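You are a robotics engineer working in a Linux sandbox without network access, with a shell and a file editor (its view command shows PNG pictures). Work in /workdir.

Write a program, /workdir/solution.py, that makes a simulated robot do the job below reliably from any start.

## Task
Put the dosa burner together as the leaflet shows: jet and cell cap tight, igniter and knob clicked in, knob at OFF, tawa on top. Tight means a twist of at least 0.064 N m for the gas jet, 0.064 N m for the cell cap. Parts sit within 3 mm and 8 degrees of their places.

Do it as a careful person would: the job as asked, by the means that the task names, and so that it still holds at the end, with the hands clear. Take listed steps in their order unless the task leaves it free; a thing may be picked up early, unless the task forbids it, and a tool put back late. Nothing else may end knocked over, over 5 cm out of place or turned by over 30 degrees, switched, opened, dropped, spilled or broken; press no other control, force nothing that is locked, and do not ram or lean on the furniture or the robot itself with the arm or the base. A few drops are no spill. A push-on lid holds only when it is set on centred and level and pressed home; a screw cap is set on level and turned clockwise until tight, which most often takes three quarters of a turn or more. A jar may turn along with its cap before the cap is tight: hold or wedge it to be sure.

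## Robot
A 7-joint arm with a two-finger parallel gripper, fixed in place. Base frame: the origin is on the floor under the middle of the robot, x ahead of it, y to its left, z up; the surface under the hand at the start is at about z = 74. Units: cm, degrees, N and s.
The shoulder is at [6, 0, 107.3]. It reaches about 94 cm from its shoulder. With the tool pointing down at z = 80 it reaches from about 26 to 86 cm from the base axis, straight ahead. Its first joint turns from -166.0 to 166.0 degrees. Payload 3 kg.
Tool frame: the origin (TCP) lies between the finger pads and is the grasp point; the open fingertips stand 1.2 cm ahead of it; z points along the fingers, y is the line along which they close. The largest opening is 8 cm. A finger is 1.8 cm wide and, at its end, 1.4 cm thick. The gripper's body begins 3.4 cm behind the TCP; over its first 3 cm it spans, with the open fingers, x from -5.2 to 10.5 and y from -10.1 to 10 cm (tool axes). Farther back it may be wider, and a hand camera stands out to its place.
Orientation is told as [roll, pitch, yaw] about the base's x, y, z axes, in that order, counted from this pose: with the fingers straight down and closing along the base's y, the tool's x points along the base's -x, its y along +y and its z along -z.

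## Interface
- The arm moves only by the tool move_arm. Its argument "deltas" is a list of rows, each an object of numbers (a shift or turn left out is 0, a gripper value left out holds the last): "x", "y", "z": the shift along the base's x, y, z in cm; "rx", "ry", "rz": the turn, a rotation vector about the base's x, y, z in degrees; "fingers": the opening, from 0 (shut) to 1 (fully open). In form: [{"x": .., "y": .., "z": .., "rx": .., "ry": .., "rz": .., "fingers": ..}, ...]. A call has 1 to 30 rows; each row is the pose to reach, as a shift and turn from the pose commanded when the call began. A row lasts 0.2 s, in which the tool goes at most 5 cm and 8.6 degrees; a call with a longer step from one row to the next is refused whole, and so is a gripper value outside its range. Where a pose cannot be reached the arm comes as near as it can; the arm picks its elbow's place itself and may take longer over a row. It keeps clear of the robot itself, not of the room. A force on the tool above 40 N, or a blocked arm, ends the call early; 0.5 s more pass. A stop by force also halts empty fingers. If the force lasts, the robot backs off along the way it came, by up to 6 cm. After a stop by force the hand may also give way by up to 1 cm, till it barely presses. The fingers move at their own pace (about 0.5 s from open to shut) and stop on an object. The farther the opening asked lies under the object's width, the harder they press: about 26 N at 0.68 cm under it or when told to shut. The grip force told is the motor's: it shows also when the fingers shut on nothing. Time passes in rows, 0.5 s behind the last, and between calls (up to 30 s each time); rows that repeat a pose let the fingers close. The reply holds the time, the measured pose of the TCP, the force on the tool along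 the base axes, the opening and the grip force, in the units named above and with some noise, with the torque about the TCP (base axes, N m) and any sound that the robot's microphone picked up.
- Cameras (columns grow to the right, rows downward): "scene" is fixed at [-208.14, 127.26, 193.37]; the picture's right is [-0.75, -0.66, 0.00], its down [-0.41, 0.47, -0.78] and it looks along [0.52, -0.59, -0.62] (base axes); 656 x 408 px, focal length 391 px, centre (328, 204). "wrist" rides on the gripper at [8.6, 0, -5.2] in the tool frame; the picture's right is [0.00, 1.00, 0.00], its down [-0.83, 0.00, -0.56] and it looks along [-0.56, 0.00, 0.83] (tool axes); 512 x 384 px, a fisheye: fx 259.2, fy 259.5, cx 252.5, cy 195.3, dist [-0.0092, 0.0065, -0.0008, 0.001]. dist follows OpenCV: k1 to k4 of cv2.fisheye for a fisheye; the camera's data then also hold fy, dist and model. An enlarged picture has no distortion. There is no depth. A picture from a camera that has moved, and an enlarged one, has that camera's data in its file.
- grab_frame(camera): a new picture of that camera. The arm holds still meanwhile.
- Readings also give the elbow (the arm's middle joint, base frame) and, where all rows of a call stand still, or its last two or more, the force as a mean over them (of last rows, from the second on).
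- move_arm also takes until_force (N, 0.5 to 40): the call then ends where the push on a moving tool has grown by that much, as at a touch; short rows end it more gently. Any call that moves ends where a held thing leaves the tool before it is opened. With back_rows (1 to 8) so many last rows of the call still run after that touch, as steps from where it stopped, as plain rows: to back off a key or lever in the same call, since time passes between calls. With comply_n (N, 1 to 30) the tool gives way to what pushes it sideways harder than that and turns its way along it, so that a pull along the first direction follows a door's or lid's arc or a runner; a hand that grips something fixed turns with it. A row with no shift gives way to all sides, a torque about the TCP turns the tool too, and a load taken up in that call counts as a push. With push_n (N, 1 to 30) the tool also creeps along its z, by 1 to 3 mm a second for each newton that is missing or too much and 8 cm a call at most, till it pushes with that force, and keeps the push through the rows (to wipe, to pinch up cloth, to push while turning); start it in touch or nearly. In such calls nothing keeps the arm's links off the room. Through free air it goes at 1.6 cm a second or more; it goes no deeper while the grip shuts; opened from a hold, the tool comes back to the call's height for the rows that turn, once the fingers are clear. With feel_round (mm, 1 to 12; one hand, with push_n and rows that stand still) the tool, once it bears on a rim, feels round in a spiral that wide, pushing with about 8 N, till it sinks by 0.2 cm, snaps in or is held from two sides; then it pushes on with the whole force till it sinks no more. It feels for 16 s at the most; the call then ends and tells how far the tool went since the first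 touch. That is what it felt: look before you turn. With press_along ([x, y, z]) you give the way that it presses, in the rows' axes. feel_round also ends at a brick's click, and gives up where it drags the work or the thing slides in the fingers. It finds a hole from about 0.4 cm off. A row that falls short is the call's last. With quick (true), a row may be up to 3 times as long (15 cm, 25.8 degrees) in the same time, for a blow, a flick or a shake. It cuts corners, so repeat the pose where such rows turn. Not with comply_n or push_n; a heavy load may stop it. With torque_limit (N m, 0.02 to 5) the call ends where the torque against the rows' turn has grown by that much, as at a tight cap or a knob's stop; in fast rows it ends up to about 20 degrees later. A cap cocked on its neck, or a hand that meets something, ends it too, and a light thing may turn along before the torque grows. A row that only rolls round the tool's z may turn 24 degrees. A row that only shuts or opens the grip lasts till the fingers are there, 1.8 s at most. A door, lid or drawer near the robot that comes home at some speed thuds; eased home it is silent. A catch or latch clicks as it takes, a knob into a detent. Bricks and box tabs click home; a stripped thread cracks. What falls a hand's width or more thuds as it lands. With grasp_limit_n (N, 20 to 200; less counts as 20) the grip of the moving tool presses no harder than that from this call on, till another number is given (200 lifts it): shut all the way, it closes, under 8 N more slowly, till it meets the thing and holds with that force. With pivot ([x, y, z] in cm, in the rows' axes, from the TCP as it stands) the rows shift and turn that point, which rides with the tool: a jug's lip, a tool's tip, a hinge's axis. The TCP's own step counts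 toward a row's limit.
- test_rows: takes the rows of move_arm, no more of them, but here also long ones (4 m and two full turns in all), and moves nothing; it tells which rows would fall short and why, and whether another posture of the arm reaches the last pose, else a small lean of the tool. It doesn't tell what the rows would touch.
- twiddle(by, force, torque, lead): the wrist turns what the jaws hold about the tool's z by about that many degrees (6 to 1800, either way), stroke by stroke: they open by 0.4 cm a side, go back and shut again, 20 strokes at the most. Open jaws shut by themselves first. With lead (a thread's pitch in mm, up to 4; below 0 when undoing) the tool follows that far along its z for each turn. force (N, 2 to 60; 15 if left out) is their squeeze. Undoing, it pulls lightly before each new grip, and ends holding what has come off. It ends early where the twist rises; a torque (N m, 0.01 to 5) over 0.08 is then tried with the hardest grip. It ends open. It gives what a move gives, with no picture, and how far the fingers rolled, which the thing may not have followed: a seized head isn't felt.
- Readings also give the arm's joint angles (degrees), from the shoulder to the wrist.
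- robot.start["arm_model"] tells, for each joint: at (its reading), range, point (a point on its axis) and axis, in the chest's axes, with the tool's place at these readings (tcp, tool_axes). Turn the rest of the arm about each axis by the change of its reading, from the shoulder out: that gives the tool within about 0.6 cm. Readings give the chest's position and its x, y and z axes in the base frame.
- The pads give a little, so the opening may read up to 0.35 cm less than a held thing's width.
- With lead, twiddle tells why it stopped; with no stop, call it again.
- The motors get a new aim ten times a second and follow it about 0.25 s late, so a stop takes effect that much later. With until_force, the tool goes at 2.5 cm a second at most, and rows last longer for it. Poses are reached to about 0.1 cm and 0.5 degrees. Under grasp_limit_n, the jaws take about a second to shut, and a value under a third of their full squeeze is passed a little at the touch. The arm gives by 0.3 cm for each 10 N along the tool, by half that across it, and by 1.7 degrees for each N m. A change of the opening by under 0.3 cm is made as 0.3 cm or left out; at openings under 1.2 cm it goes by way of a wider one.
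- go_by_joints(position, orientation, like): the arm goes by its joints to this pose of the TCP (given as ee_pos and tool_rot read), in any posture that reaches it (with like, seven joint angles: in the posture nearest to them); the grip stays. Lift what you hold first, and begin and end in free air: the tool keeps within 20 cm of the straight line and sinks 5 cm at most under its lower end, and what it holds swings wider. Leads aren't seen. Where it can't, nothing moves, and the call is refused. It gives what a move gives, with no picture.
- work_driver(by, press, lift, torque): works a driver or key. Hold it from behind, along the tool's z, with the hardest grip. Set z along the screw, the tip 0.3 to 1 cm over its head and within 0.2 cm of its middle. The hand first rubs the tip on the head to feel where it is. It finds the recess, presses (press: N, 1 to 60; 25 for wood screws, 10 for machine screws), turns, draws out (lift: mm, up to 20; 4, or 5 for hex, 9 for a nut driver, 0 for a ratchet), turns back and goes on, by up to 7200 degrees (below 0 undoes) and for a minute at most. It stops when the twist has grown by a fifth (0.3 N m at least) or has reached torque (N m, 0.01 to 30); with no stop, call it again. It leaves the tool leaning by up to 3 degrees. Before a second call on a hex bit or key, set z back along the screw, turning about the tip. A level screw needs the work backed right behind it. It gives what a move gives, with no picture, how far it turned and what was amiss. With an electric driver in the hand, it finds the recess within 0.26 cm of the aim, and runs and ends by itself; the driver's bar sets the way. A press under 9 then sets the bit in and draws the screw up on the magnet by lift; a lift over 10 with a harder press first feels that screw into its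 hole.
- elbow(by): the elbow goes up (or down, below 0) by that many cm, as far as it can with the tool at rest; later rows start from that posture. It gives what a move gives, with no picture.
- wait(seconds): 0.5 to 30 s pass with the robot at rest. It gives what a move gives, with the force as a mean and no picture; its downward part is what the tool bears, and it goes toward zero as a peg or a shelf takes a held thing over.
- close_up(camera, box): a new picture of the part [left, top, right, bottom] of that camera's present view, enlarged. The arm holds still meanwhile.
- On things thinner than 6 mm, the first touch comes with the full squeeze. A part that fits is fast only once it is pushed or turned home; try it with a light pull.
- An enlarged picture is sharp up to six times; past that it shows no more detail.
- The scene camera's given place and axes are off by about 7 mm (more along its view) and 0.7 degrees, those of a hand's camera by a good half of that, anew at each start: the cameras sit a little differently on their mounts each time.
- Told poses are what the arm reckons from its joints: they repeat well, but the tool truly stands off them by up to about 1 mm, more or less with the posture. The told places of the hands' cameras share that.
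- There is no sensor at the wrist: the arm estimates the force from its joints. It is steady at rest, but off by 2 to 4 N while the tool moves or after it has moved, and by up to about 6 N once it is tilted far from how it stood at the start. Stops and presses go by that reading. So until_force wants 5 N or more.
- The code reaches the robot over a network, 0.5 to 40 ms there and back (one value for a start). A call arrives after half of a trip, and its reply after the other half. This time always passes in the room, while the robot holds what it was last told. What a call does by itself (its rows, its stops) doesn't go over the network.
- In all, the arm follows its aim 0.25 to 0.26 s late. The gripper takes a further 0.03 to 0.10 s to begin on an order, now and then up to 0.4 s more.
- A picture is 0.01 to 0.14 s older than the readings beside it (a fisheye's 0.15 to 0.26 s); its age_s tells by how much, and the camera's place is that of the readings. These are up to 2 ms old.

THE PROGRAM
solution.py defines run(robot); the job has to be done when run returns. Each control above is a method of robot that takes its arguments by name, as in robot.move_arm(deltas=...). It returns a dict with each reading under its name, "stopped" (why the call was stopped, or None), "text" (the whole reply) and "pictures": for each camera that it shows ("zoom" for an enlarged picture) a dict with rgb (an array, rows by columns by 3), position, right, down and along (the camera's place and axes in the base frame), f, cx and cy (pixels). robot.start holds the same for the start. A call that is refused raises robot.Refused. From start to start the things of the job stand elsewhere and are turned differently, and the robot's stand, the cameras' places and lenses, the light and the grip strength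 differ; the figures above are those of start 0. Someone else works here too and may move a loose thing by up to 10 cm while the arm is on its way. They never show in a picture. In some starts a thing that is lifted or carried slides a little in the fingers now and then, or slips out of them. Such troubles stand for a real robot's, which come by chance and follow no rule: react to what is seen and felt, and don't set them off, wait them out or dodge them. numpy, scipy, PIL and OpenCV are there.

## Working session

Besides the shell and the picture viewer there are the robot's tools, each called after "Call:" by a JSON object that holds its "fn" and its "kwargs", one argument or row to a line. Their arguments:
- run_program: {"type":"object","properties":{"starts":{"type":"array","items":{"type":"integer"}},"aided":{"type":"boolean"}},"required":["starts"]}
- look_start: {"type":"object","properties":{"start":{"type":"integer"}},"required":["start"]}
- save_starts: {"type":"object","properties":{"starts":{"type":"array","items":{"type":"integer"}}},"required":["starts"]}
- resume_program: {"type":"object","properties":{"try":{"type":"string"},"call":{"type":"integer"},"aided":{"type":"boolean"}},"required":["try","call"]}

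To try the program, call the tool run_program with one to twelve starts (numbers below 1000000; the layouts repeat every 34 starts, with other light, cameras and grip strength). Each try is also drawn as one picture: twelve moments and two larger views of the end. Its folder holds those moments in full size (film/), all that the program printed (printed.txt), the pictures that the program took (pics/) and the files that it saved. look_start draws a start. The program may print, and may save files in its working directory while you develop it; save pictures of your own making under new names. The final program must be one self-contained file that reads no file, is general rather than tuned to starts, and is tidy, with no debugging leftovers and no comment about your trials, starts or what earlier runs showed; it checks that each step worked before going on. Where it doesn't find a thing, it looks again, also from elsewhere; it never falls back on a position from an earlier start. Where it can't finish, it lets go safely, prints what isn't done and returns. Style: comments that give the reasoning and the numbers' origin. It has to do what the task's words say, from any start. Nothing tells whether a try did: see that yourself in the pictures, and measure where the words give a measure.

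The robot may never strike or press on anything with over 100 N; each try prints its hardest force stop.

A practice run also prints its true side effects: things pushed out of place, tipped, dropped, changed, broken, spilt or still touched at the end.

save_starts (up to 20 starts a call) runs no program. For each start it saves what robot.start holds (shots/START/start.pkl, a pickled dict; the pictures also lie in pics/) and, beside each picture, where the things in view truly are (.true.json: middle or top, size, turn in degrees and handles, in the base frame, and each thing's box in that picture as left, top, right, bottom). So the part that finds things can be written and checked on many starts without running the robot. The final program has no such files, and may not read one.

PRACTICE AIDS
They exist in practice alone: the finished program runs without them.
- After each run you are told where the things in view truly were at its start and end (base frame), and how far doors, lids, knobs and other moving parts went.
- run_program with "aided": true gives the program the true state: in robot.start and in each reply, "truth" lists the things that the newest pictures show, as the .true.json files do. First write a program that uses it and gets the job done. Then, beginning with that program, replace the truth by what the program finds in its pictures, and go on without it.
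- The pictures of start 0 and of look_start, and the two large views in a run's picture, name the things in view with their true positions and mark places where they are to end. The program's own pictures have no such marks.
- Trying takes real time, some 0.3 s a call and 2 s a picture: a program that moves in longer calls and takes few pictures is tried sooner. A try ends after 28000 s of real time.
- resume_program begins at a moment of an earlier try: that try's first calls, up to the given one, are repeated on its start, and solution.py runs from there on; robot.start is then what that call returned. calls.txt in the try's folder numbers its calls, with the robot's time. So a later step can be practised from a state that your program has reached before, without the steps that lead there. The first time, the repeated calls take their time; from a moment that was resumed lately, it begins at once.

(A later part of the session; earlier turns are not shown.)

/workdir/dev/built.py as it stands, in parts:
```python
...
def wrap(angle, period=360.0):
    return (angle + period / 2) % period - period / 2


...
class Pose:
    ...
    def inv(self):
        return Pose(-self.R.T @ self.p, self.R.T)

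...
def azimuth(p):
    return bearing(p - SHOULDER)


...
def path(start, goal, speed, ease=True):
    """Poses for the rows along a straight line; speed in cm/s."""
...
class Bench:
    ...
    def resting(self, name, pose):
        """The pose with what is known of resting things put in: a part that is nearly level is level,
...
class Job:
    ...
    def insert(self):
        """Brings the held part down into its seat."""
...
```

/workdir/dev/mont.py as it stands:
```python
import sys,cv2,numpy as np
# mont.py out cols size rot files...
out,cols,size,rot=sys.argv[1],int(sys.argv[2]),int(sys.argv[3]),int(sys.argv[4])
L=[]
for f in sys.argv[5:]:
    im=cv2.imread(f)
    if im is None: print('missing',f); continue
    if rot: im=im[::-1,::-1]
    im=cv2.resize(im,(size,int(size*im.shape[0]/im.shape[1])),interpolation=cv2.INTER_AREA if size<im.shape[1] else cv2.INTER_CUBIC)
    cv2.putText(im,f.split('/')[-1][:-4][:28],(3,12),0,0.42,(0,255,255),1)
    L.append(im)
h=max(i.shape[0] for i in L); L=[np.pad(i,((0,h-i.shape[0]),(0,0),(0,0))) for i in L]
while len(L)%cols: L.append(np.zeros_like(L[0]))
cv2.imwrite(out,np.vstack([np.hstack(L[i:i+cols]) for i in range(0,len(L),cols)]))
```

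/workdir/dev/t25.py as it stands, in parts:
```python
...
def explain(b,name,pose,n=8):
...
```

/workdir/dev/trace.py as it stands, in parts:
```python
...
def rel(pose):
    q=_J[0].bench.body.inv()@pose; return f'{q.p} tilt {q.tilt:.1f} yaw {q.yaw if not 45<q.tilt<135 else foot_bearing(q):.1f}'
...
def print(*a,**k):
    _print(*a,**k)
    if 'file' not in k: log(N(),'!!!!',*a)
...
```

```bash
cd /workdir && echo == 57; grep -n "===== knob" runs/033_start57/trace.txt; sed -n '/===== knob/,$p' runs/033_start57/trace.txt | cut -c1-230; echo == 33; sed -n '/===== cap/,/===== knob/p' runs/033_start33/trace.txt | cut -c1-230; grep -n "40 N\|force on" runs/033_start33/log.txt | cut -c1-500; echo == 49; sed -n '1,/===== pan/p' runs/033_start49/trace.txt | cut -c1-200
```

```text
== 57
90:468 ===== knob True t=778
468 ===== knob True t=778
475 exam stand [-33.86   7.83  -6.18] tilt 0.3 yaw 85.3 m 0.53 w 10.1 T [-33.9   7.8  -6.2] 0 -5 twist 3 cpu 1 
      grasp 0.6 (0, 0) skew 0.0 twist 22 lean 0 open 2.0 cost 0.0 room 3.00 sunk 0.00 seat cpu 0
478 look2 stand [-0.01 -0.01  0.07] m 0.49
489 inhand stand  [ 0.02 -0.01 -0.03] [-0.11 -0.17  0.08] m 0.41 w 0.61
493   lower True [-0.06  0.02  0.  ] tilt 0.2 yaw 0.1 twist -32 lean 0
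504 exam stand [-0.06  0.05  0.03] tilt 0.3 yaw 0.1 m 0.47 w 8.8 T [-0.1 -0.  -0. ] 0 -90 twist 2 cpu 4 SEATED
504 ===== stand True t=825
511 exam tawa [26.57  5.99 -6.16] tilt 0.5 yaw -89.4 m 0.40 w 3.7 T [26.6  5.9 -6.2] 0 -90 twist 3 cpu 5 
      grasp 2.2 (8,) skew 0.0 twist 35 lean 8 open 3.6 cost 0.0 room 3.00 sunk 0.00 seat cpu 0
514 look2 tawa [ 0.   -0.01  0.13] m 0.33
      522 move_arm {} [61.98, 20.9, 90.43] [-0.1, -0.3, 0.2]  stopped in row 13: the held thing left the tool; the commanded pose is now the measured on
522 !!!! tawa: the arm stopped on its way: stopped in row 13: the held thing left the tool; the commanded pose is now the measured one
523 LOST tawa [3.76 1.42 7.64]
527 spots tawa 0.08[19.8 13.3 -6.2]0 0.06[14.9  3.1 -6.3]0 0.06[8.3 2.9 0. ]0 0.03[27.2 -1.4 -6.3]0 T [17.3  3.7 -8.7] 25 -82 cpu 2
534 exam tawa [19.46 13.65 -0.98] tilt 31.1 yaw 167.8 m 0.12 w 0.8 T [17.3  3.7 -8.7] 25 -82 twist 2 cpu 10 
534 LOST tawa [19.77 13.28 -6.24]
541 exam tawa [15.98  3.19 -1.92] tilt 24.0 yaw -79.2 m 0.31 w 2.6 T [17.3  3.7 -8.7] 25 -82 twist 3 cpu 9 
548 exam tawa [16.15  3.25 -1.85] tilt 25.1 yaw -80.1 m 0.37 w 3.2 T [17.3  3.7 -8.7] 25 -82 twist 3 cpu 10 
      grasp 2.2 (8,) skew 0.0 twist 40 lean 28 open 3.6 cost 0.0 room 3.00 sunk 0.00 seat cpu 0
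552 look2 tawa [-0.26  0.23 -0.12] m 0.07
552 !!!! tawa: it is no longer where it was
562 exam tawa [16.24  3.41 -1.9 ] tilt 25.5 yaw -80.8 m 0.40 w 3.5 T [17.3  3.7 -8.7] 25 -82 twist 3 cpu 9 
      grasp 2.2 (8,) skew 0.0 twist 39 lean 28 open 3.6 cost 0.0 room 3.00 sunk 0.00 seat cpu 0
566 look2 tawa [-0.3   0.18 -0.1 ] m 0.23
578   lower True [-0.01 -0.06  6.65] tilt 0.6 yaw -38.8 twist 73 lean 9
588 exam tawa [ 0.14 -0.07  6.05] tilt 0.4 yaw -38.5 m 0.53 w 4.9 T [ 0.1 -0.2  6. ] 0 -39 twist 3 cpu 1 SEATED
588 ===== tawa True t=968
588 !!!! the burner is assembled
real 1335.6710624694824 cpu 162.362437618
== 33
415 ===== cap True t=704
422 exam knob [ 35.89 -14.41  -6.21] tilt 1.6 yaw 2.7 m 0.56 w 8.9 T [ 35.9 -14.5  -6.2] 0 2 twist 3 cpu 2 
      grasp 1.1 (0, 0) skew 0.0 twist 36 lean 0 open 2.5 cost 0.0 room 0.88 sunk 0.00 seat cpu 0
425 look2 knob [-0.01 -0.02  0.07] m 0.58
      430 move_arm {} [54.69, -32.42, 77.39] [-1.0, -0.6, 0.5]  stopped in row 1: the force on the tool passed its limit at 40 N (the readings are from af
432 !!!! knob: the fingers shut to 2.1 cm, not 1.1
442 exam knob [ 35.94 -14.32  -6.25] tilt 1.8 yaw 2.3 m 0.57 w 9.0 T [ 35.9 -14.4  -6.2] 0 2 twist 3 cpu 2 
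      grasp 1.1 (0, 0) skew 0.0 twist 35 lean 0 open 2.5 cost 0.0 room 0.88 sunk 0.00 seat cpu 1
453 look2 knob [-0.02 -0.03  0.07] m 0.58
455   lower True tips -5.06 twist 34 lean 0
464 inhand knob  [ 0.03 -0.05 -0.06] [-0.15 -1.27 -0.64] m 0.47 w 1.11
468   lower True [  7.21 -12.23   0.96] tilt 0.2 yaw 0.1 twist 3 lean 1
      469 move_arm {'push_n': 9, 'feel_round': 2, 'press_along': [0, 0, -1]} [57.11, -3.75, 84.13] [-0.3, 0.1, 1.5]  stopped in row 5: it sank and bears again, or is held from two sides; the commanded pose i
481 exam knob [  7.25 -12.34   0.31] tilt 2.0 yaw -0.6 m 0.53 w 8.5 T [  7.3 -12.3   0.2] 0 -0 twist 3 cpu 4 SEATED
487   lower True tips 2.86 twist 4 lean 0
      488 move_arm {'push_n': 15} [57.14, -3.76, 85.28] [-6.1, 0.5, 15.5]  
      489 move_arm {'push_n': 23} [57.1, -3.77, 85.18] [-8.9, 0.9, 21.9] snap 
499 exam knob [  7.26 -12.32   0.16] tilt 1.0 yaw 0.0 m 0.52 w 8.3 T [  7.3 -12.3   0.2] 0 -0 twist 3 cpu 4 SEATED
499 ===== knob True t=795
72:72 move_arm 7 {'z': -1.09} {'until_force': 6.0} => time: 111.7 | ee_pos: [69.52, 3.4, 84.58] | tool_rot: [-0.3, -0.6, 0.1] | contact_force: [0.6, 0.9, 0.6] | width: 1.46 | stopped in row 7: the force on the tool changed by as much as was asked; the commanded pose now lies on the row's line, as far along as the tool got [-9.7, 33.1, 13.4, 108.1, -12.1, 39.5, 10.9]
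108:108 move_arm 13 {'z': -1.95} {'until_force': 6.0} => time: 240.5 | ee_pos: [69.45, 3.41, 82.81] | tool_rot: [-0.3, 0.1, -3.5] | contact_force: [0.0, 0.3, 0.0] | width: 5.64 | stopped in row 13: the force on the tool changed by as much as was asked; the commanded pose now lies on the row's line, as far along as the tool got [2.2, 34.4, 1.0, 107.7, -1.4, 38.0, 7.5]
146:146 move_arm 9 {'z': -2.5} {'until_force': 6.0} => time: 280.6 | ee_pos: [56.61, 39.3, 80.01] | tool_rot: [0.0, -0.6, 30.3] | contact_force: [-0.1, 0.2, -4.0] | width: 0.59 | stopped in row 9: the force on the tool changed by as much as was asked; the commanded pose now lies on the row's line, as far along as the tool got [28.6, 38.7, 9.5, 106.1, -10.4, 35.5, 14.2]
172:172 move_arm 9 {'z': -2.5} {'until_force': 6.0} => time: 316.0 | ee_pos: [57.54, 3.7, 82.5] | tool_rot: [0.2, -0.1, 20.0] | contact_force: [-0.2, 0.4, -0.3] | width: 1.08 | stopped in row 9: the force on the tool changed by as much as was asked; the commanded pose now lies on the row's line, as far along as the tool got [0.0, 20.2, 3.7, 133.9, -2.4, 26.0, -14.3]
227:227 move_arm 10 {'z': -1.5} {'until_force': 6.0} => time: 372.4 | ee_pos: [73.81, 3.36, 85.53] | tool_rot: [-0.4, -0.1, -0.8] | contact_force: [-0.9, 0.3, 0.4] | width: 0.59 | stopped in row 9: the force on the tool changed by as much as was asked; the commanded pose now lies on the row's line, as far along as the tool got [0.3, 37.8, 2.9, 96.7, -3.1, 45.5, 5.6]
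261:261 move_arm 13 {'z': -1.96} {'until_force': 6.0} => time: 415.5 | ee_pos: [69.54, 3.42, 84.41] | tool_rot: [0.1, -0.3, 3.3] | contact_force: [-0.5, 0.6, 0.6] | width: 5.75 | stopped in row 13: the force on the tool changed by as much as was asked; the commanded pose now lies on the row's line, as far along as the tool got [2.0, 32.6, 1.1, 108.0, -0.8, 39.1, 0.3]
296:296 move_arm 11 {'z': -1.65} {'until_force': 6.0} => time: 473.8 | ee_pos: [69.48, 3.45, 85.62] | tool_rot: [0.0, 0.0, 4.7] | contact_force: [-1.1, 0.6, -0.2] | width: 5.78 | stopped in row 11: the force on the tool changed by as much as was asked; the commanded pose now lies on the row's line, as far along as the tool got [3.4, 31.3, -0.3, 108.0, 0.2, 40.7, -1.6]
331:331 move_arm 9 {'z': -1.4} {'until_force': 6.0} => time: 515.5 | ee_pos: [69.52, 3.42, 86.69] | tool_rot: [0.0, 0.5, 4.4] | contact_force: [-1.8, 0.6, 1.1] | width: 4.08 | stopped in row 9: the force on the tool changed by as much as was asked; the commanded pose now lies on the row's line, as far along as the tool got [2.3, 30.4, 0.9, 107.4, -0.7, 42.7, -0.9]
403:403 move_arm 8 {'z': -1.2} {'until_force': 6.0} => time: 602.4 | ee_pos: [57.24, 10.69, 83.25] | tool_rot: [0.1, -1.2, 9.9] | contact_force: [0.7, 1.0, -0.2] | width: 2.7 | stopped in row 7: the force on the tool changed by as much as was asked; the commanded pose now lies on the row's line, as far along as the tool got [-0.5, 20.1, 11.4, 133.4, -8.7, 26.0, 8.0]
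430:430 move_arm 3 {'fingers': 0.0}  => time: 723.8 | ee_pos: [54.69, -32.42, 77.39] | tool_rot: [-0.1, 0.1, 0.6] | contact_force: [-1.0, -0.6, 0.5] | mean force: [-3.57, 0.95, 7.76] | width: 2.13 | stops so far: 1, the hardest at 40 N | stopped in row 1: the force on the tool passed its limit at 40 N (the readings are from after the stop); the commanded pose is now the measured one [-19.1, 36.0, -13.6, 117.5, 16.7, 28.3, -45.6]
431:431 wait   {'seconds': 0.5} => time: 724.8 | ee_pos: [54.69, -32.4, 77.42] | tool_rot: [-0.1, 0.1, 0.7] | contact_force: [-0.7, -0.7, 0.6] | mean force: [-0.7, -0.69, 0.63] | width: 2.13 | stops so far: 1, the hardest at 40 N [-19.0, 35.9, -13.6, 117.6, 16.7, 28.3, -45.6]
432:432 move_arm 3 {'fingers': 0.34}  => time: 726.1 | ee_pos: [54.7, -32.4, 77.43] | tool_rot: [-0.1, 0.1, 0.7] | contact_force: [-0.7, -0.6, 0.7] | mean force: [-0.71, -0.69, 0.63] | width: 2.73 | stops so far: 1, the hardest at 40 N [-19.0, 35.9, -13.6, 117.6, 16.7, 28.3, -45.6]
433:433 wait   {'seconds': 0.5} => time: 727.1 | ee_pos: [54.7, -32.4, 77.43] | tool_rot: [-0.1, 0.1, 0.7] | contact_force: [-0.7, -0.7, 0.6] | mean force: [-0.71, -0.7, 0.63] | width: 2.73 | stops so far: 1, the hardest at 40 N [-19.0, 35.9, -13.6, 117.6, 16.7, 28.3, -45.6]
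434:434 move_arm 2 {'z': 4.0}  => time: 728.0 | ee_pos: [54.69, -32.38, 81.36] | tool_rot: [-0.1, 0.1, 0.7] | contact_force: [-0.9, -0.6, 0.1] | width: 2.73 | stops so far: 1, the hardest at 40 N [-17.6, 30.8, -15.4, 119.0, 14.6, 32.0, -44.1]
435:435 move_arm 2 {'z': 1.05}  => time: 729.0 | ee_pos: [54.71, -32.38, 82.43] | tool_rot: [-0.1, 0.1, 0.7] | contact_force: [-0.7, -0.3, -0.7] | width: 2.73 | stops so far: 1, the hardest at 40 N [-17.3, 29.4, -15.9, 119.2, 14.0, 33.1, -43.7]
436:436 move_arm 6 {'x': -1.07, 'y': -2.9, 'z': 3.63, 'rx': 0.07, 'ry': -0.13, 'rz': -34.34, 'fingers': 1.0}  => time: 730.7 | ee_pos: [53.61, -35.25, 86.09] | tool_rot: [0.1, -0.2, -33.7] | contact_force: [-0.3, 0.4, -0.6] | width: 7.99 | stops so far: 1, the hardest at 40 N [-12.9, 27.1, -23.8, 117.8, 17.5, 38.2, -14.6]
437:437 wait   {'seconds': 0.5} => time: 731.7 | ee_pos: [53.61, -35.26, 86.07] | tool_rot: [0.1, -0.2, -33.5] | contact_force: [-0.3, 0.4, -0.6] | mean force: [-0.33, 0.41, -0.57] | width: 7.99 | stops so far: 1, the hardest at 40 N [-13.0, 27.1, -23.8, 117.8, 17.4, 38.2, -14.7]
439:439 move_arm 2 {'x': 3.34, 'y': 4.95, 'z': 0.04, 'rx': 0.03, 'ry': 0.22, 'rz': -0.14, 'fingers': 1.0}  => time: 732.6 | ee_pos: [56.96, -30.41, 86.09] | tool_rot: [-0.3, 0.2, -33.7] | contact_force: [-0.7, 0.0, 0.2] | width: 7.99 | stops so far: 1, the hardest at 40 N [-8.0, 27.1, -23.0, 117.4, 16.1, 38.6, -7.9]
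440:440 wait   {'seconds': 0.5} => time: 733.7 | ee_pos: [56.97, -30.37, 86.11] | tool_rot: [-0.2, 0.2, -33.6] | contact_force: [-0.5, 0.6, 0.8] | mean force: [-0.5, 0.69, 0.72] | width: 7.99 | stops so far: 1, the hardest at 40 N [-8.1, 27.1, -22.9, 117.4, 16.3, 38.7, -8.0]
451:451 move_arm 8 {'x': -2.23, 'y': -2.05, 'z': -5.4, 'rx': 0.14, 'ry': -0.25, 'rz': 35.26, 'fingers': 0.32}  => time: 738.4 | ee_pos: [54.73, -32.4, 80.68] | tool_rot: [0.0, 0.0, 1.7] | contact_force: [-0.4, 1.3, 0.2] | width: 2.57 | stops so far: 1, the hardest at 40 N [-19.0, 31.6, -14.1, 118.7, 14.2, 31.3, -44.9]
452:452 wait   {'seconds': 0.5} => time: 739.4 | ee_pos: [54.74, -32.39, 80.7] | tool_rot: [0.0, 0.0, 1.6] | contact_force: [-0.4, 1.3, 0.3] | mean force: [-0.43, 1.32, 0.2] | width: 2.57 | stops so far: 1, the hardest at 40 N [-18.9, 31.5, -14.1, 118.7, 14.2, 31.3, -44.8]
454:454 move_arm 2 {'x': -0.03, 'y': -0.02, 'z': -0.99, 'rz': -0.81}  => time: 740.6 | ee_pos: [54.74, -32.4, 79.71] | tool_rot: [0.0, 0.1, 0.6] | contact_force: [-2.2, 0.3, -0.8] | width: 2.57 | stops so far: 1, the hardest at 40 N [-19.1, 32.8, -13.9, 118.4, 14.8, 30.4, -44.2]
455:455 move_arm 5 {'z': -2.46} {'until_force': 6.0} => time: 742.5 | ee_pos: [54.73, -32.4, 77.39] | tool_rot: [0.0, 0.1, 0.6] | contact_force: [-1.3, 0.4, -1.4] | width: 2.57 | stops so far: 1, the hardest at 40 N | stopped in row 5: the force on the tool changed by as much as was asked; the commanded pose now lies on the row's line, as far along as the tool got [-20.0, 35.9, -12.7, 117.5, 15.7, 28.2, -44.9]
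456:456 move_arm 2 {'z': 0.15}  => time: 743.4 | ee_pos: [54.71, -32.41, 77.46] | tool_rot: [0.0, 0.1, 0.6] | contact_force: [-0.7, 1.0, -1.3] | width: 2.57 | stops so far: 1, the hardest at 40 N [-20.0, 35.8, -12.7, 117.5, 15.7, 28.3, -44.9]
457:457 wait   {'seconds': 0.5} => time: 744.4 | ee_pos: [54.71, -32.41, 77.45] | tool_rot: [0.0, 0.1, 0.6] | contact_force: [-0.8, 0.9, -1.3] | mean force: [-0.7, 0.96, -1.28] | width: 2.57 | stops so far: 1, the hardest at 40 N [-20.0, 35.8, -12.7, 117.5, 15.7, 28.3, -44.9]
458:458 move_arm 3 {'x': 0.02, 'y': 0.01, 'z': 0.09}  => time: 745.5 | ee_pos: [54.74, -32.4, 77.58] | tool_rot: [0.0, 0.1, 0.6] | contact_force: [-0.5, 0.9, -1.1] | mean force: [-0.48, 0.85, -1.06] | width: 2.57 | stops so far: 1, the hardest at 40 N [-20.0, 35.6, -12.8, 117.6, 15.7, 28.4, -44.9]
459:459 move_arm 3 {'fingers': 0.0}  => time: 746.8 | ee_pos: [54.74, -32.4, 77.58] | tool_rot: [0.0, 0.1, 0.6] | contact_force: [-0.5, 0.7, -1.0] | mean force: [-0.47, 0.85, -1.05] | width: 1.11 | stops so far: 1, the hardest at 40 N [-20.0, 35.6, -12.8, 117.6, 15.7, 28.4, -44.9]
460:460 wait   {'seconds': 0.5} => time: 747.8 | ee_pos: [54.74, -32.4, 77.58] | tool_rot: [0.0, 0.1, 0.6] | contact_force: [-0.5, 0.8, -1.0] | mean force: [-0.48, 0.82, -1.07] | width: 1.11 | stops so far: 1, the hardest at 40 N [-20.0, 35.6, -12.8, 117.6, 15.7, 28.4, -44.9]
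461:461 move_arm 3 {'z': 2.0}  => time: 748.9 | ee_pos: [54.75, -32.41, 79.65] | tool_rot: [0.0, 0.1, 0.6] | contact_force: [-1.2, 0.9, -0.7] | width: 1.11 | stops so far: 1, the hardest at 40 N [-19.3, 32.9, -13.7, 118.3, 14.6, 30.4, -44.2]
462:462 move_arm 19 {'x': 2.36, 'y': 28.69, 'z': 6.49, 'ry': -0.1, 'rz': -1.26}  => time: 753.3 | ee_pos: [57.13, -3.65, 86.09] | tool_rot: [0.0, -0.1, -0.7] | contact_force: [-0.3, 0.0, -0.1] | width: 1.11 | stops so far: 1, the hardest at 40 N [3.6, 14.8, -7.4, 135.1, 3.9, 30.2, -6.2]
463:463 wait   {'seconds': 0.5} => time: 754.3 | ee_pos: [57.1, -3.65, 86.09] | tool_rot: [0.0, 0.0, -0.7] | contact_force: [-0.3, 0.1, -0.4] | mean force: [-0.35, 0.06, -0.35] | width: 1.11 | stops so far: 1, the hardest at 40 N [3.7, 14.7, -7.4, 135.1, 3.8, 30.3, -6.2]
465:465 move_arm 2 {'x': 0.05, 'y': -0.02, 'z': -0.82, 'rx': -0.13, 'ry': 1.28, 'rz': -0.6}  => time: 755.6 | ee_pos: [57.08, -3.73, 85.29] | tool_rot: [-0.2, 1.0, -1.2] | contact_force: [-0.6, 0.3, -0.5] | width: 1.11 | stops so far: 1, the hardest at 40 N [3.8, 16.1, -7.5, 134.4, 3.7, 30.7, -5.5]
466:466 wait   {'seconds': 0.5} => time: 756.7 | ee_pos: [57.09, -3.72, 85.32] | tool_rot: [-0.2, 0.9, -1.2] | contact_force: [-0.6, 0.3, -0.5] | mean force: [-0.63, 0.31, -0.5] | width: 1.11 | stops so far: 1, the hardest at 40 N [3.8, 16.1, -7.5, 134.4, 3.7, 30.7, -5.5]
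467:467 move_arm 3 {'x': 0.06, 'y': 0.05, 'z': -0.05, 'rx': 0.05, 'ry': 0.37, 'rz': -0.11}  => time: 757.8 | ee_pos: [57.21, -3.7, 85.22] | tool_rot: [-0.3, 1.4, -1.2] | contact_force: [-0.2, 1.0, -0.3] | mean force: [-0.31, 0.97, -0.35] | width: 1.11 | stops so far: 1, the hardest at 40 N [3.9, 16.5, -7.6, 133.8, 3.5, 31.3, -5.3]
468:468 move_arm 11 {'z': -1.7} {'until_force': 6.0} => time: 759.6 | ee_pos: [57.26, -3.67, 84.73] | tool_rot: [-0.3, 1.4, -1.2] | contact_force: [0.2, 0.2, -0.4] | width: 1.11 | stops so far: 1, the hardest at 40 N | stopped in row 7: the force on the tool changed by as much as was asked; the commanded pose now lies on the row's line, as far along as the tool got [3.8, 17.2, -7.5, 133.7, 3.7, 30.7, -5.4]
< truncated lines 88-126 >
...1, 'y': -36.97, 'z': 10.88, 'rz': 13.88}  => time: 822.1 | ee_pos: [72.8, 7.0, 92.91] | tool_rot: [0.1, 0.2, 43.9] | contact_force: [-0.7, 1.3, -5.8] | width: 0.59 | stops so far: 1, the hardest at 40 N [0.4, 30.2, 6.4, 97.4, -4.1, 52.8, -35.4]
518:518 move_arm 4 {'x': 0.1, 'y': -0.46, 'z': -4.85, 'rz': 0.17}  => time: 823.4 | ee_pos: [72.91, 6.59, 88.15] | tool_rot: [0.3, 0.2, 44.3] | contact_force: [-0.6, 0.3, -3.8] | width: 0.59 | stops so far: 1, the hardest at 40 N [0.2, 34.6, 6.2, 98.0, -4.5, 48.1, -36.0]
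519:519 wait   {'seconds': 0.5} => time: 824.4 | ee_pos: [72.92, 6.59, 88.09] | tool_rot: [0.4, 0.3, 44.4] | contact_force: [-1.1, 0.1, -4.1] | mean force: [-1.1, 0.08, -4.19] | width: 0.59 | stops so far: 1, the hardest at 40 N [0.2, 34.6, 6.2, 97.9, -4.5, 48.1, -36.0]
521:521 move_arm 2 {'x': -0.11, 'y': 0.02, 'z': -0.77, 'rx': -0.09, 'ry': -0.41, 'rz': 0.07}  => time: 827.6 | ee_pos: [72.81, 6.61, 87.27] | tool_rot: [-0.1, -0.1, 44.4] | contact_force: [-1.5, 0.8, -5.4] | width: 0.59 | stops so far: 1, the hardest at 40 N [0.3, 35.0, 6.0, 98.8, -4.8, 46.3, -35.8]
522:522 wait   {'seconds': 0.5} => time: 828.6 | ee_pos: [72.75, 6.6, 87.3] | tool_rot: [-0.1, -0.1, 44.4] | contact_force: [-1.7, 0.7, -4.5] | mean force: [-1.67, 0.7, -4.58] | width: 0.59 | stops so far: 1, the hardest at 40 N [0.2, 34.9, 6.1, 99.0, -4.8, 46.2, -35.8]
523:523 move_arm 3 {'x': 0.06, 'y': 0.01, 'z': 0.02, 'rx': -0.02, 'ry': 0.23, 'rz': 0.07}  => time: 829.7 | ee_pos: [72.75, 6.6, 87.3] | tool_rot: [-0.1, -0.1, 44.4] | contact_force: [-1.7, 0.6, -4.5] | mean force: [-1.77, 0.67, -4.52] | width: 0.59 | stops so far: 1, the hardest at 40 N [0.2, 34.9, 6.1, 99.0, -4.8, 46.2, -35.8]
524:524 move_arm 10 {'z': -1.55} {'until_force': 6.0} => time: 832.3 | ee_pos: [72.84, 6.63, 86.23] | tool_rot: [0.0, 0.2, 44.3] | contact_force: [-1.2, -0.4, -3.1] | width: 0.59 | stops so far: 1, the hardest at 40 N | stopped in row 10: the force on the tool changed by as much as was asked; the commanded pose now lies on the row's line, as far along as the tool got [0.5, 36.2, 5.9, 98.5, -5.1, 45.7, -35.5]
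525:525 move_arm 3 {'fingers': 0.19}  => time: 833.7 | ee_pos: [72.84, 6.63, 86.23] | tool_rot: [0.0, 0.2, 44.3] | contact_force: [-0.5, -0.5, -0.6] | mean force: [-0.59, -0.52, -0.95] | width: 1.51 | stops so far: 1, the hardest at 40 N [0.5, 36.2, 5.9, 98.5, -5.1, 45.8, -35.5]
526:526 wait   {'seconds': 0.5} => time: 834.7 | ee_pos: [72.84, 6.63, 86.22] | tool_rot: [0.0, 0.2, 44.3] | contact_force: [-0.5, -0.5, -0.7] | mean force: [-0.53, -0.49, -0.62] | width: 1.51 | stops so far: 1, the hardest at 40 N [0.5, 36.2, 5.9, 98.5, -5.1, 45.8, -35.5]
527:527 move_arm 4 {'z': 3.52}  => time: 836.0 | ee_pos: [72.83, 6.64, 89.75] | tool_rot: [0.0, 0.2, 44.3] | contact_force: [-0.7, 1.9, 0.1] | width: 1.51 | stops so far: 1, the hardest at 40 N [0.3, 32.9, 6.2, 98.3, -4.7, 49.3, -35.8]
528:528 move_arm 2 {'z': 0.16}  => time: 836.9 | ee_pos: [72.8, 6.65, 89.88] | tool_rot: [0.0, 0.2, 44.3] | contact_force: [-1.0, 2.0, -0.4] | width: 1.51 | stops so far: 1, the hardest at 40 N [0.3, 32.7, 6.2, 98.3, -4.7, 49.4, -35.8]
529:529 move_arm 7 {'x': -6.6, 'y': -6.41, 'z': 11.85, 'rx': 0.08, 'ry': -0.19, 'rz': -41.24, 'fingers': 1.0}  => time: 838.9 | ee_pos: [66.21, 0.25, 101.8] | tool_rot: [0.0, -0.2, 3.3] | contact_force: [-1.1, 0.1, -0.1] | width: 7.99 | stops so far: 1, the hardest at 40 N [0.6, 12.0, -0.4, 111.1, 0.1, 56.7, -3.1]
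530:530 wait   {'seconds': 0.5} => time: 839.9 | ee_pos: [66.21, 0.26, 101.76] | tool_rot: [0.0, -0.2, 3.4] | contact_force: [-1.0, 0.0, -0.4] | mean force: [-0.99, 0.12, -0.38] | width: 7.99 | stops so far: 1, the hardest at 40 N [0.6, 12.0, -0.4, 111.0, 0.1, 56.8, -3.2]
532:532 move_arm 2 {'x': -0.29, 'y': 5.95, 'rx': -0.01, 'ry': 0.2, 'rz': -0.34, 'fingers': 1.0}  => time: 840.8 | ee_pos: [65.94, 6.17, 101.79] | tool_rot: [-0.1, 0.1, 2.9] | contact_force: [-1.4, -0.9, 0.4] | width: 7.99 | stops so far: 1, the hardest at 40 N [4.2, 12.3, 1.8, 110.6, -0.6, 57.2, 3.4]
533:533 wait   {'seconds': 0.5} => time: 841.8 | ee_pos: [65.94, 6.15, 101.79] | tool_rot: [0.0, 0.1, 3.0] | contact_force: [-1.2, -1.0, 0.0] | mean force: [-1.2, -0.96, 0.03] | width: 7.99 | stops so far: 1, the hardest at 40 N [4.2, 12.3, 1.8, 110.6, -0.5, 57.2, 3.2]
536:536 move_arm 9 {'x': -3.6, 'y': -30.42, 'z': -2.64, 'rx': -0.02, 'ry': -0.1, 'rz': -23.5, 'fingers': 1.0}  => time: 850.8 | ee_pos: [62.26, -24.3, 99.12] | tool_rot: [0.0, 0.0, -20.6] | contact_force: [-0.9, 0.1, -1.1] | width: 7.99 | stops so far: 1, the hardest at 40 N [-12.7, 16.0, -11.4, 110.0, 3.8, 54.4, -5.3]
537:537 wait   {'seconds': 0.5} => time: 851.8 | ee_pos: [62.27, -24.26, 99.13] | tool_rot: [0.0, 0.0, -20.5] | contact_force: [-0.9, 0.0, -1.0] | mean force: [-0.79, 0.02, -1.08] | width: 7.99 | stops so far: 1, the hardest at 40 N [-12.7, 15.9, -11.4, 110.0, 3.8, 54.4, -5.3]
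539:539 move_arm 2 {'x': 2.17, 'y': 5.61, 'z': 0.02, 'fingers': 1.0}  => time: 852.7 | ee_pos: [64.49, -18.66, 99.14] | tool_rot: [-0.1, 0.0, -20.6] | contact_force: [-0.7, 0.0, -0.3] | width: 7.99 | stops so far: 1, the hardest at 40 N [-8.8, 16.0, -9.4, 109.7, 3.0, 54.5, 0.9]
540:540 wait   {'seconds': 0.5} => time: 853.7 | ee_pos: [64.49, -18.65, 99.14] | tool_rot: [0.0, 0.0, -20.5] | contact_force: [-0.2, 0.7, -0.3] | mean force: [-0.28, 0.69, -0.27] | width: 7.99 | stops so far: 1, the hardest at 40 N [-8.9, 16.0, -9.4, 109.8, 3.1, 54.4, 0.8]
543:543 move_arm 7 {'x': -1.65, 'y': -4.54, 'z': -16.68, 'rx': -1.42, 'ry': -7.92, 'rz': 20.57, 'fingers': 0.45}  => time: 861.9 | ee_pos: [62.82, -23.21, 82.45] | tool_rot: [0.1, -8.0, 0.0] | contact_force: [0.3, 0.7, -0.5] | width: 3.59 | stops so far: 1, the hardest at 40 N [-19.1, 30.4, -3.0, 118.3, 11.0, 24.3, -31.4]
544:544 wait   {'seconds': 0.5} => time: 862.9 | ee_pos: [62.83, -23.21, 82.48] | tool_rot: [0.0, -8.1, 0.0] | contact_force: [0.2, 0.7, -0.6] | mean force: [0.22, 0.75, -0.59] | width: 3.59 | stops so far: 1, the hardest at 40 N [-19.1, 30.3, -3.0, 118.4, 11.0, 24.3, -31.3]
546:546 move_arm 2 {'x': 0.04, 'y': 0.06, 'z': -1.02, 'ry': 0.1, 'rz': 0.1}  => time: 863.9 | ee_pos: [62.89, -23.1, 81.47] | tool_rot: [0.0, -8.1, 0.0] | contact_force: [1.3, 0.6, -0.9] | width: 3.59 | stops so far: 1, the hardest at 40 N [-19.2, 31.6, -2.7, 118.1, 11.2, 23.2, -31.4]
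547:547 move_arm 10 {'z': -5.0} {'until_force': 6.0} => time: 866.4 | ee_pos: [62.84, -23.13, 76.47] | tool_rot: [0.0, -8.1, 0.0] | contact_force: [-0.5, -0.5, -0.5] | width: 3.59 | stops so far: 1, the hardest at 40 N [-20.2, 38.3, -1.4, 116.1, 12.1, 18.5, -32.5]
548:548 wait   {'seconds': 0.5} => time: 867.4 | ee_pos: [62.84, -23.11, 76.47] | tool_rot: [0.0, -8.1, 0.0] | contact_force: [-0.6, -0.5, -0.4] | mean force: [-0.5, -0.41, -0.42] | width: 3.59 | stops so far: 1, the hardest at 40 N [-20.2, 38.3, -1.4, 116.1, 12.1, 18.5, -32.5]
549:549 move_arm 3 {'x': 0.03, 'y': -0.04, 'z': -0.01, 'ry': 0.1, 'rz': 0.1}  => time: 868.5 | ee_pos: [62.89, -23.2, 76.46] | tool_rot: [0.0, -8.1, 0.0] | contact_force: [-0.9, -1.0, -1.3] | mean force: [-0.75, -0.87, -0.94] | width: 3.59 | stops so far: 1, the hardest at 40 N [-20.3, 38.4, -1.4, 116.0, 12.1, 18.6, -32.6]
550:550 move_arm 3 {'fingers': 0.0}  => time: 869.8 | ee_pos: [62.88, -23.2, 76.47] | tool_rot: [0.1, -8.1, 0.5] | contact_force: [0.0, -1.0, -0.6] | mean force: [-0.31, -0.97, -0.84] | width: 2.19 | stops so far: 1, the hardest at 40 N [-20.6, 38.3, -1.1, 116.0, 12.0, 18.6, -33.1]
551:551 wait   {'seconds': 0.5} => time: 870.8 | ee_pos: [62.88, -23.19, 76.47] | tool_rot: [0.2, -8.1, 0.5] | contact_force: [-0.9, -0.3, -1.1] | mean force: [-0.59, -0.62, -0.83] | width: 2.19 | stops so far: 1, the hardest at 40 N [-20.7, 38.3, -1.1, 116.0, 12.1, 18.6, -33.2]
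552:552 move_arm 3 {'z': 2.0}  => time: 872.1 | ee_pos: [62.91, -23.17, 78.46] | tool_rot: [-0.1, -7.2, 0.5] | contact_force: [0.0, 0.8, -7.8] | width: 2.19 | stops so far: 1, the hardest at 40 N [-19.4, 35.7, -2.4, 116.5, 11.0, 21.4, -31.9]
553:553 move_arm 17 {'x': -1.58, 'y': 16.62, 'z': 11.4, 'rz': 50.24}  => time: 876.1 | ee_pos: [61.27, -6.62, 89.81] | tool_rot: [-0.1, -7.6, 50.3] | contact_force: [0.7, 0.1, -6.8] | width: 2.19 | stops so far: 1, the hardest at 40 N [-17.5, 14.8, 9.7, 128.9, 7.3, 32.6, -64.5]
554:554 wait   {'seconds': 0.5} => time: 877.1 | ee_pos: [61.27, -6.62, 89.82] | tool_rot: [-0.1, -7.6, 50.3] | contact_force: [0.7, 0.1, -6.7] | mean force: [0.67, 0.11, -6.7] | width: 2.19 | stops so far: 1, the hardest at 40 N [-17.5, 14.8, 9.7, 128.9, 7.3, 32.6, -64.5]
555:555 move_arm 2 {'x': 0.02, 'y': 0.09, 'z': -0.66, 'rx': 0.37, 'ry': -0.18, 'rz': 0.05}  => time: 878.0 | ee_pos: [61.27, -6.43, 89.12] | tool_rot: [0.0, -8.2, 50.7] | contact_force: [-0.5, 0.3, -6.8] | width: 2.19 | stops so far: 1, the hardest at 40 N [-17.8, 15.7, 10.1, 129.0, 8.3, 31.5, -65.8]
556:556 wait   {'seconds': 0.5} => time: 879.0 | ee_pos: [61.28, -6.45, 89.14] | tool_rot: [0.0, -8.3, 50.7] | contact_force: [-0.4, 0.3, -6.9] | mean force: [-0.53, 0.27, -6.91] | width: 2.19 | stops so far: 1, the hardest at 40 N [-17.8, 15.7, 10.1, 129.0, 8.3, 31.5, -65.8]
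557:557 move_arm 3 {'x': 0.01, 'y': -0.08, 'z': 0.02, 'rx': -0.23, 'ry': 0.19, 'rz': -0.36}  => time: 880.1 | ee_pos: [61.29, -6.6, 89.2] | tool_rot: [0.5, -7.9, 50.1] | contact_force: [-1.3, 0.0, -7.3] | mean force: [-1.15, -0.21, -7.2] | width: 2.19 | stops so far: 1, the hardest at 40 N [-17.7, 15.7, 9.9, 128.6, 8.1, 32.4, -65.1]
558:558 move_arm 6 {'z': -0.95} {'until_force': 6.0} => time: 882.1 | ee_pos: [61.33, -6.63, 88.66] | tool_rot: [0.2, -9.3, 50.4] | contact_force: [-1.0, 0.9, -4.2] | width: 2.19 | stops so far: 1, the hardest at 40 N | stopped in row 6: the force on the tool changed by as much as was asked; the commanded pose now lies on the row's line, as far along as the tool got [-18.6, 16.3, 10.7, 129.2, 10.0, 30.5, -67.3]
559:559 move_arm 3 {'fingers': 0.39}  => time: 883.4 | ee_pos: [61.33, -6.51, 88.66] | tool_rot: [0.1, -7.8, 50.4] | contact_force: [-0.7, 0.8, -0.1] | mean force: [-0.74, 0.65, -0.94] | width: 3.08 | stops so far: 1, the hardest at 40 N [-17.4, 16.4, 9.8, 128.8, 7.6, 31.3, -65.0]
560:560 wait   {'seconds': 0.5} => time: 884.4 | ee_pos: [61.33, -6.51, 88.66] | tool_rot: [0.1, -7.8, 50.4] | contact_force: [-0.7, 0.8, -0.2] | mean force: [-0.78, 0.79, -0.18] | width: 3.08 | stops so far: 1, the hardest at 40 N [-17.4, 16.4, 9.8, 128.8, 7.6, 31.3, -65.0]
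561:561 move_arm 6 {'z': 5.5}  => time: 886.1 | ee_pos: [61.36, -6.6, 94.19] | tool_rot: [0.1, -7.8, 50.4] | contact_force: [0.6, 0.4, -1.1] | width: 3.08 | stops so far: 1, the hardest at 40 N [-17.8, 10.1, 9.8, 127.7, 8.0, 38.6, -64.6]
562:562 move_arm 2 {'z': 0.66}  => time: 887.1 | ee_pos: [61.34, -6.57, 94.82] | tool_rot: [0.1, -7.8, 50.4] | contact_force: [-0.4, 0.2, 0.3] | width: 3.08 | stops so far: 1, the hardest at 40 N [-17.8, 9.4, 9.9, 127.5, 8.0, 39.5, -64.5]
563:563 move_arm 10 {'x': -0.85, 'y': 3.86, 'z': 16.45, 'rx': -3.55, 'ry': 7.23, 'rz': -49.96, 'fingers': 1.0}  => time: 889.6 | ee_pos: [60.49, -2.64, 111.31] | tool_rot: [-0.1, 0.1, 0.1] | contact_force: [-0.5, 0.1, -0.9] | width: 7.99 | stops so far: 1, the hardest at 40 N [-12.9, -2.0, 10.0, 114.5, 0.3, 67.5, -3.1]
564:564 wait   {'seconds': 0.5} => time: 890.6 | ee_pos: [60.51, -2.66, 111.3] | tool_rot: [0.0, 0.1, 0.2] | contact_force: [-0.6, 0.1, -0.8] | mean force: [-0.5, 0.11, -0.76] | width: 7.99 | stops so far: 1, the hardest at 40 N [-12.9, -1.9, 10.0, 114.5, 0.3, 67.5, -3.2]
566:566 move_arm 2 {'x': -0.07, 'y': 6.01, 'z': -0.02, 'ry': -0.1, 'rz': 0.17, 'fingers': 1.0}  => time: 891.5 | ee_pos: [60.48, 3.32, 111.32] | tool_rot: [-0.1, 0.0, 0.1] | contact_force: [-0.4, 0.1, -1.1] | width: 7.99 | stops so far: 1, the hardest at 40 N [-9.7, -2.0, 13.0, 114.6, 0.4, 67.4, 3.1]
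567:567 wait   {'seconds': 0.5} => time: 892.5 | ee_pos: [60.49, 3.33, 111.31] | tool_rot: [0.0, 0.1, 0.2] | contact_force: [-0.9, 0.4, -1.3] | mean force: [-0.85, 0.34, -1.31] | width: 7.99 | stops so far: 1, the hardest at 40 N [-9.7, -2.0, 13.0, 114.6, 0.5, 67.4, 3.0]
== 49
34 body True (array([54.31, 42.9 , 81.25]), -43.8) [ 0.58 -0.18  0.23  0.18  0.21 -0.33] [ 0.02 -0.02]
41 survey ring[-24.  -7.] top[-24. -15.] cap[ 21. -13.] cup[-23.   1.] jet[-28.  -0.] pan[-40.  -9.] knob[ 37. -13.] tawa[28.  8.] cell[38. -6.] stand[-37.  10.] igniter[-25.  14.] MISSING set() board
48 exam igniter [-25.09  13.57  -5.67] tilt 89.0 yaw -137.2 m 0.60 w 6.4 T [-23.8  14.7  -6.2] 90 -136 twist 2 cpu 1 
      holder igniter [-22.03  10.51  -6.25]
55 exam jet [-28.15  -0.29  -6.35] tilt 0.4 yaw 43.8 m 0.45 w 4.8 T [-28.1  -0.3  -6.2] 0 -6 twist 3 cpu 1 
      blocker stand cpu 3
73 exam stand [-37.18  10.43  -6.26] tilt 0.2 yaw 83.4 m 0.51 w 9.7 T [-37.1  10.4  -6.2] 0 -6 twist 2 cpu 1 
76 look2 stand [ 0.01  0.01 -0.02] m 0.49
86   lower True [-41.14  10.74  -6.25] tilt 0.2 yaw 68.6 twist -2 lean 0
89 CLEARED stand [-41.14  10.74  -6.25] tilt 0.2 yaw 68.6
97 exam jet [-28.14  -0.31  -6.33] tilt 0.3 yaw 43.8 m 0.45 w 4.8 T [-28.1  -0.3  -6.2] 0 -6 twist 3 cpu 1 
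      grasp 1.5 (0, 0) skew 0.0 twist 61 lean 0 open 2.9 cost 0.0 room 1.25 sunk 0.00 seat cpu 0
100 look2 jet [-0.07 -0.08  0.03] m 0.26
111 inhand jet  [-0.01  0.04  0.13] [-0.01  1.43  0.05] m 0.40 w 1.46
115   lower True [-0.03  0.02  2.13] tilt 0.3 yaw -45.4 twist -3 lean 2
      116 twiddle 360.0 84.95 None 
      117 twiddle 360.0 85.06 None 
      118 twiddle 360.0 85.03 None 
      119 twiddle 256.0 85.45 the grip shut on nothing 
120 !!!! jet: it does not get tight
129 exam jet [-0.02  0.02  1.51] tilt 1.3 yaw 0.0 m 0.49 w 5.3 T [ 0.1 -0.1  1.5] 0 140 twist 3 cpu 1 SEATED
      133 twiddle 22.0 84.2 the twist at the wrist rose to the torque asked for 
141 exam jet [-0.01 -0.03  1.54] tilt 0.6 yaw 43.8 m 0.48 w 5.2 T [ 0.1 -0.1  1.5] 0 137 twist 3 cpu 1 SEATED
141 ===== jet True t=306
148 exam pan [-40.09  -8.52  -6.25] tilt 0.4 yaw -6.8 m 0.49 w 9.0 T [-40.1  -8.5  -6.2] 0 -6 twist 3 cpu 1 
      grasp 5.7 (0, 0) skew 0.0 twist -1 lean 0 open 7.1 cost 0.0 room 3.00 sunk 0.00 seat cpu 0
151 look2 pan [ 0.   -0.02  0.  ] m 0.07
151 !!!! pan: it is no longer where it was
161 exam pan [-38.07  -9.3   -2.26] tilt 30.8 yaw 66.7 m 0.17 w 2.2 T [-35.3  -7.7  -6.2] 0 -3 twist 2 cpu 22 
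161 LOST pan [-40.09  -8.52  -6.25]
164 spots pan 0.33[-35.3  -7.6  -6.5]0 0.04[-41.9 -14.4  -6.3]0 0.04[-44.9  -9.1  -6.2]0 0.03[-28.8 -15.7  -6.2]0 T [-35.3  -7.7  -6.2] 0 -3 cpu 1
171 exam pan [-35.31  -7.59  -6.3 ] tilt 0.2 yaw -3.7 m 0.49 w 8.9 T [-35.3  -7.7  -6.2] 0 -3 twist 3 cpu 1 
      grasp 5.7 (0, 0) skew 0.0 twist -2 lean 0 open 7.1 cost 0.0 room 3.00 sunk 0.00 seat cpu 0
174 look2 pan [-0.   -0.02 -0.03] m 0.39
185 inhand pan  [-0.02  0.02 -0.05] [-0.1   0.41  0.2 ] m 0.35 w 5.63
189   lower True [ 0.02  0.07 -0.06] tilt 0.0 yaw 0.3 twist 34 lean 0
200 exam pan [ 0.04  0.02 -0.06] tilt 0.2 yaw 1.4 m 0.33 w 5.5 T [ 0.1 -0.  -0. ] 0 1 twist 2 cpu 1 SEATED
200 ===== pan True t=389
```

```bash
cd /workdir && cat > dev/t30.py <<'E'
import sys,glob,time; sys.path.insert(0,'dev'); from lib import *
from t25 import explain
for s in (9,16,51):
    f=sorted(glob.glob(f'runs/033_start{s}/d*_exam_igniter.pkl'))[0]
    vs,b,d=ldd(f); pose=b.resting('igniter',d['pose'])
    print(s,rel(b,pose),'dist',np.hypot(*pose.p[:2]).round(1),'az rel body',round(azimuth(pose.p)-b.body.yaw),'board',[(b.body.inv()(p.p).round(1),round(wrap(p.yaw-b.body.yaw),1)) for p,h in b.boards][1])
    explain(b,'igniter',pose,4)
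E
python3 dev/t30.py; sed -n '426,430p' runs/033_start33/log.txt | cut -c1-260
python3 dev/mont.py dev/m.png 3 420 0 $(for s in 9 16 51; do ls runs/033_start$s/d*_exam_igniter.jpg | head -1; done) $(for s in 9 16 51; do ls runs/033_start$s/d*_over_all.jpg | sed -n 2p; done)
```

```text
9 [-15.17  10.67  -5.67] tilt 90.0 yaw -92.3 dist 82.1 az rel body 103 board (array([-29.2,  -1.1,  -6.2]), 0.7)
   reachable
   any
     room 0.89 by cup        kind (np.float64(3.4), -30, 0) cost 1.3 skew 0.0 open 4.7 twist 74 lean 30 stretch 76.2 sunk 0.27
     room 0.89 by cup        kind (np.float64(3.4), -30, 0) cost 1.8 skew 0.0 open 4.1 twist 74 lean 30 stretch 76.2 sunk 0.27
     room 0.76 by body       kind (np.float64(3.4), 15, 180) cost 1.7 skew 0.0 open 4.7 twist -105 lean 15 stretch 73.8 sunk 0.00
     room 0.76 by body       kind (np.float64(3.4), 15, 180) cost 2.2 skew 0.0 open 4.1 twist -105 lean 15 stretch 73.8 sunk 0.00
16 [-13.75   8.13  -5.67] tilt 90.0 yaw -14.6 dist 83.6 az rel body 94 board (array([-28.5,  -0.8,  -6.2]), -0.7)
   reachable
   any
     room 0.98 by cup        kind (1.08, 60, 0) cost 0.0 skew 0.0 open 2.5 twist 69 lean 30 stretch 76.8 sunk 0.02
     room 0.98 by cup        kind (1.08, 60, 0) cost 0.5 skew 0.0 open 1.9 twist 69 lean 30 stretch 76.8 sunk 0.02
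     room 0.58 by body       kind (1.08, 75, 180) cost 0.0 skew 0.0 open 2.5 twist -110 lean 15 stretch 74.3 sunk 0.02
     room 0.58 by body       kind (1.08, 75, 180) cost 0.5 skew 0.0 open 1.9 twist -110 lean 15 stretch 74.3 sunk 0.02
51 [-19.01  12.18  -5.67] tilt 90.0 yaw 161.9 dist 84.8 az rel body 99 board (array([-29.3,  -3.1,  -6.2]), 3.7)
   reachable
   any
     room 2.14 by stand      kind (1.08, 120, 180) cost 0.0 skew 0.0 open 2.5 twist 63 lean 30 stretch 77.9 sunk 0.02
     room 2.14 by stand      kind (1.08, 120, 180) cost 0.5 skew 0.0 open 1.9 twist 63 lean 30 stretch 77.9 sunk 0.02
     room 0.83 by body       kind (1.08, 105, 180) cost 0.0 skew 0.0 open 2.5 twist 64 lean 15 stretch 74.8 sunk 0.02
     room 0.83 by body       kind (1.08, 105, 180) cost 0.5 skew 0.0 open 1.9 twist 64 lean 15 stretch 74.8 sunk 0.02
426 move_arm 2 {'x': -0.01, 'y': 0.07, 'z': -1.04, 'ry': 0.1, 'rz': -1.03}  => time: 719.5 | ee_pos: [54.66, -32.29, 79.76] | tool_rot: [0.0, 0.4, 1.2] | contact_force: [-1.4, 0.7, 0.6] | width: 2.59 [-17.9, 32.9, -14.9, 118.4, 15.4, 30.8, -45.0]
427 move_arm 5 {'z': -2.46} {'until_force': 6.0} => time: 721.0 | ee_pos: [54.67, -32.35, 77.37] | tool_rot: [-0.1, 0.3, 1.2] | contact_force: [-0.6, -0.1, 2.9] | width: 2.62 [-19.0, 36.0, -13.6, 117.5, 16.5, 28.5, -45.9]
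428 wait   {'seconds': 0.5} => time: 722.0 | ee_pos: [54.67, -32.35, 77.37] | tool_rot: [-0.1, 0.2, 1.2] | contact_force: [-0.6, -0.2, 3.3] | mean force: [-0.64, -0.18, 3.23] | width: 2.62 [-19.0, 36.0, -13.6, 117.5, 16.5, 28.4, -45.9]
429 move_arm 3 {'x': -0.04, 'y': -0.02, 'z': -0.12, 'rx': 0.1, 'ry': -0.2, 'rz': -0.23}  => time: 723.1 | ee_pos: [54.7, -32.37, 77.37] | tool_rot: [-0.1, 0.2, 0.7] | contact_force: [-2.6, 0.4, 4.8] | mean force: [-2.6, 0.36, 4.71] | width: 2.59 [-19.0, 36.1, 
430 move_arm 3 {'fingers': 0.0}  => time: 723.8 | ee_pos: [54.69, -32.42, 77.39] | tool_rot: [-0.1, 0.1, 0.6] | contact_force: [-1.0, -0.6, 0.5] | mean force: [-3.57, 0.95, 7.76] | width: 2.13 | stops so far: 1, the hardest at 40 N | stopped in row 1: the forc
```

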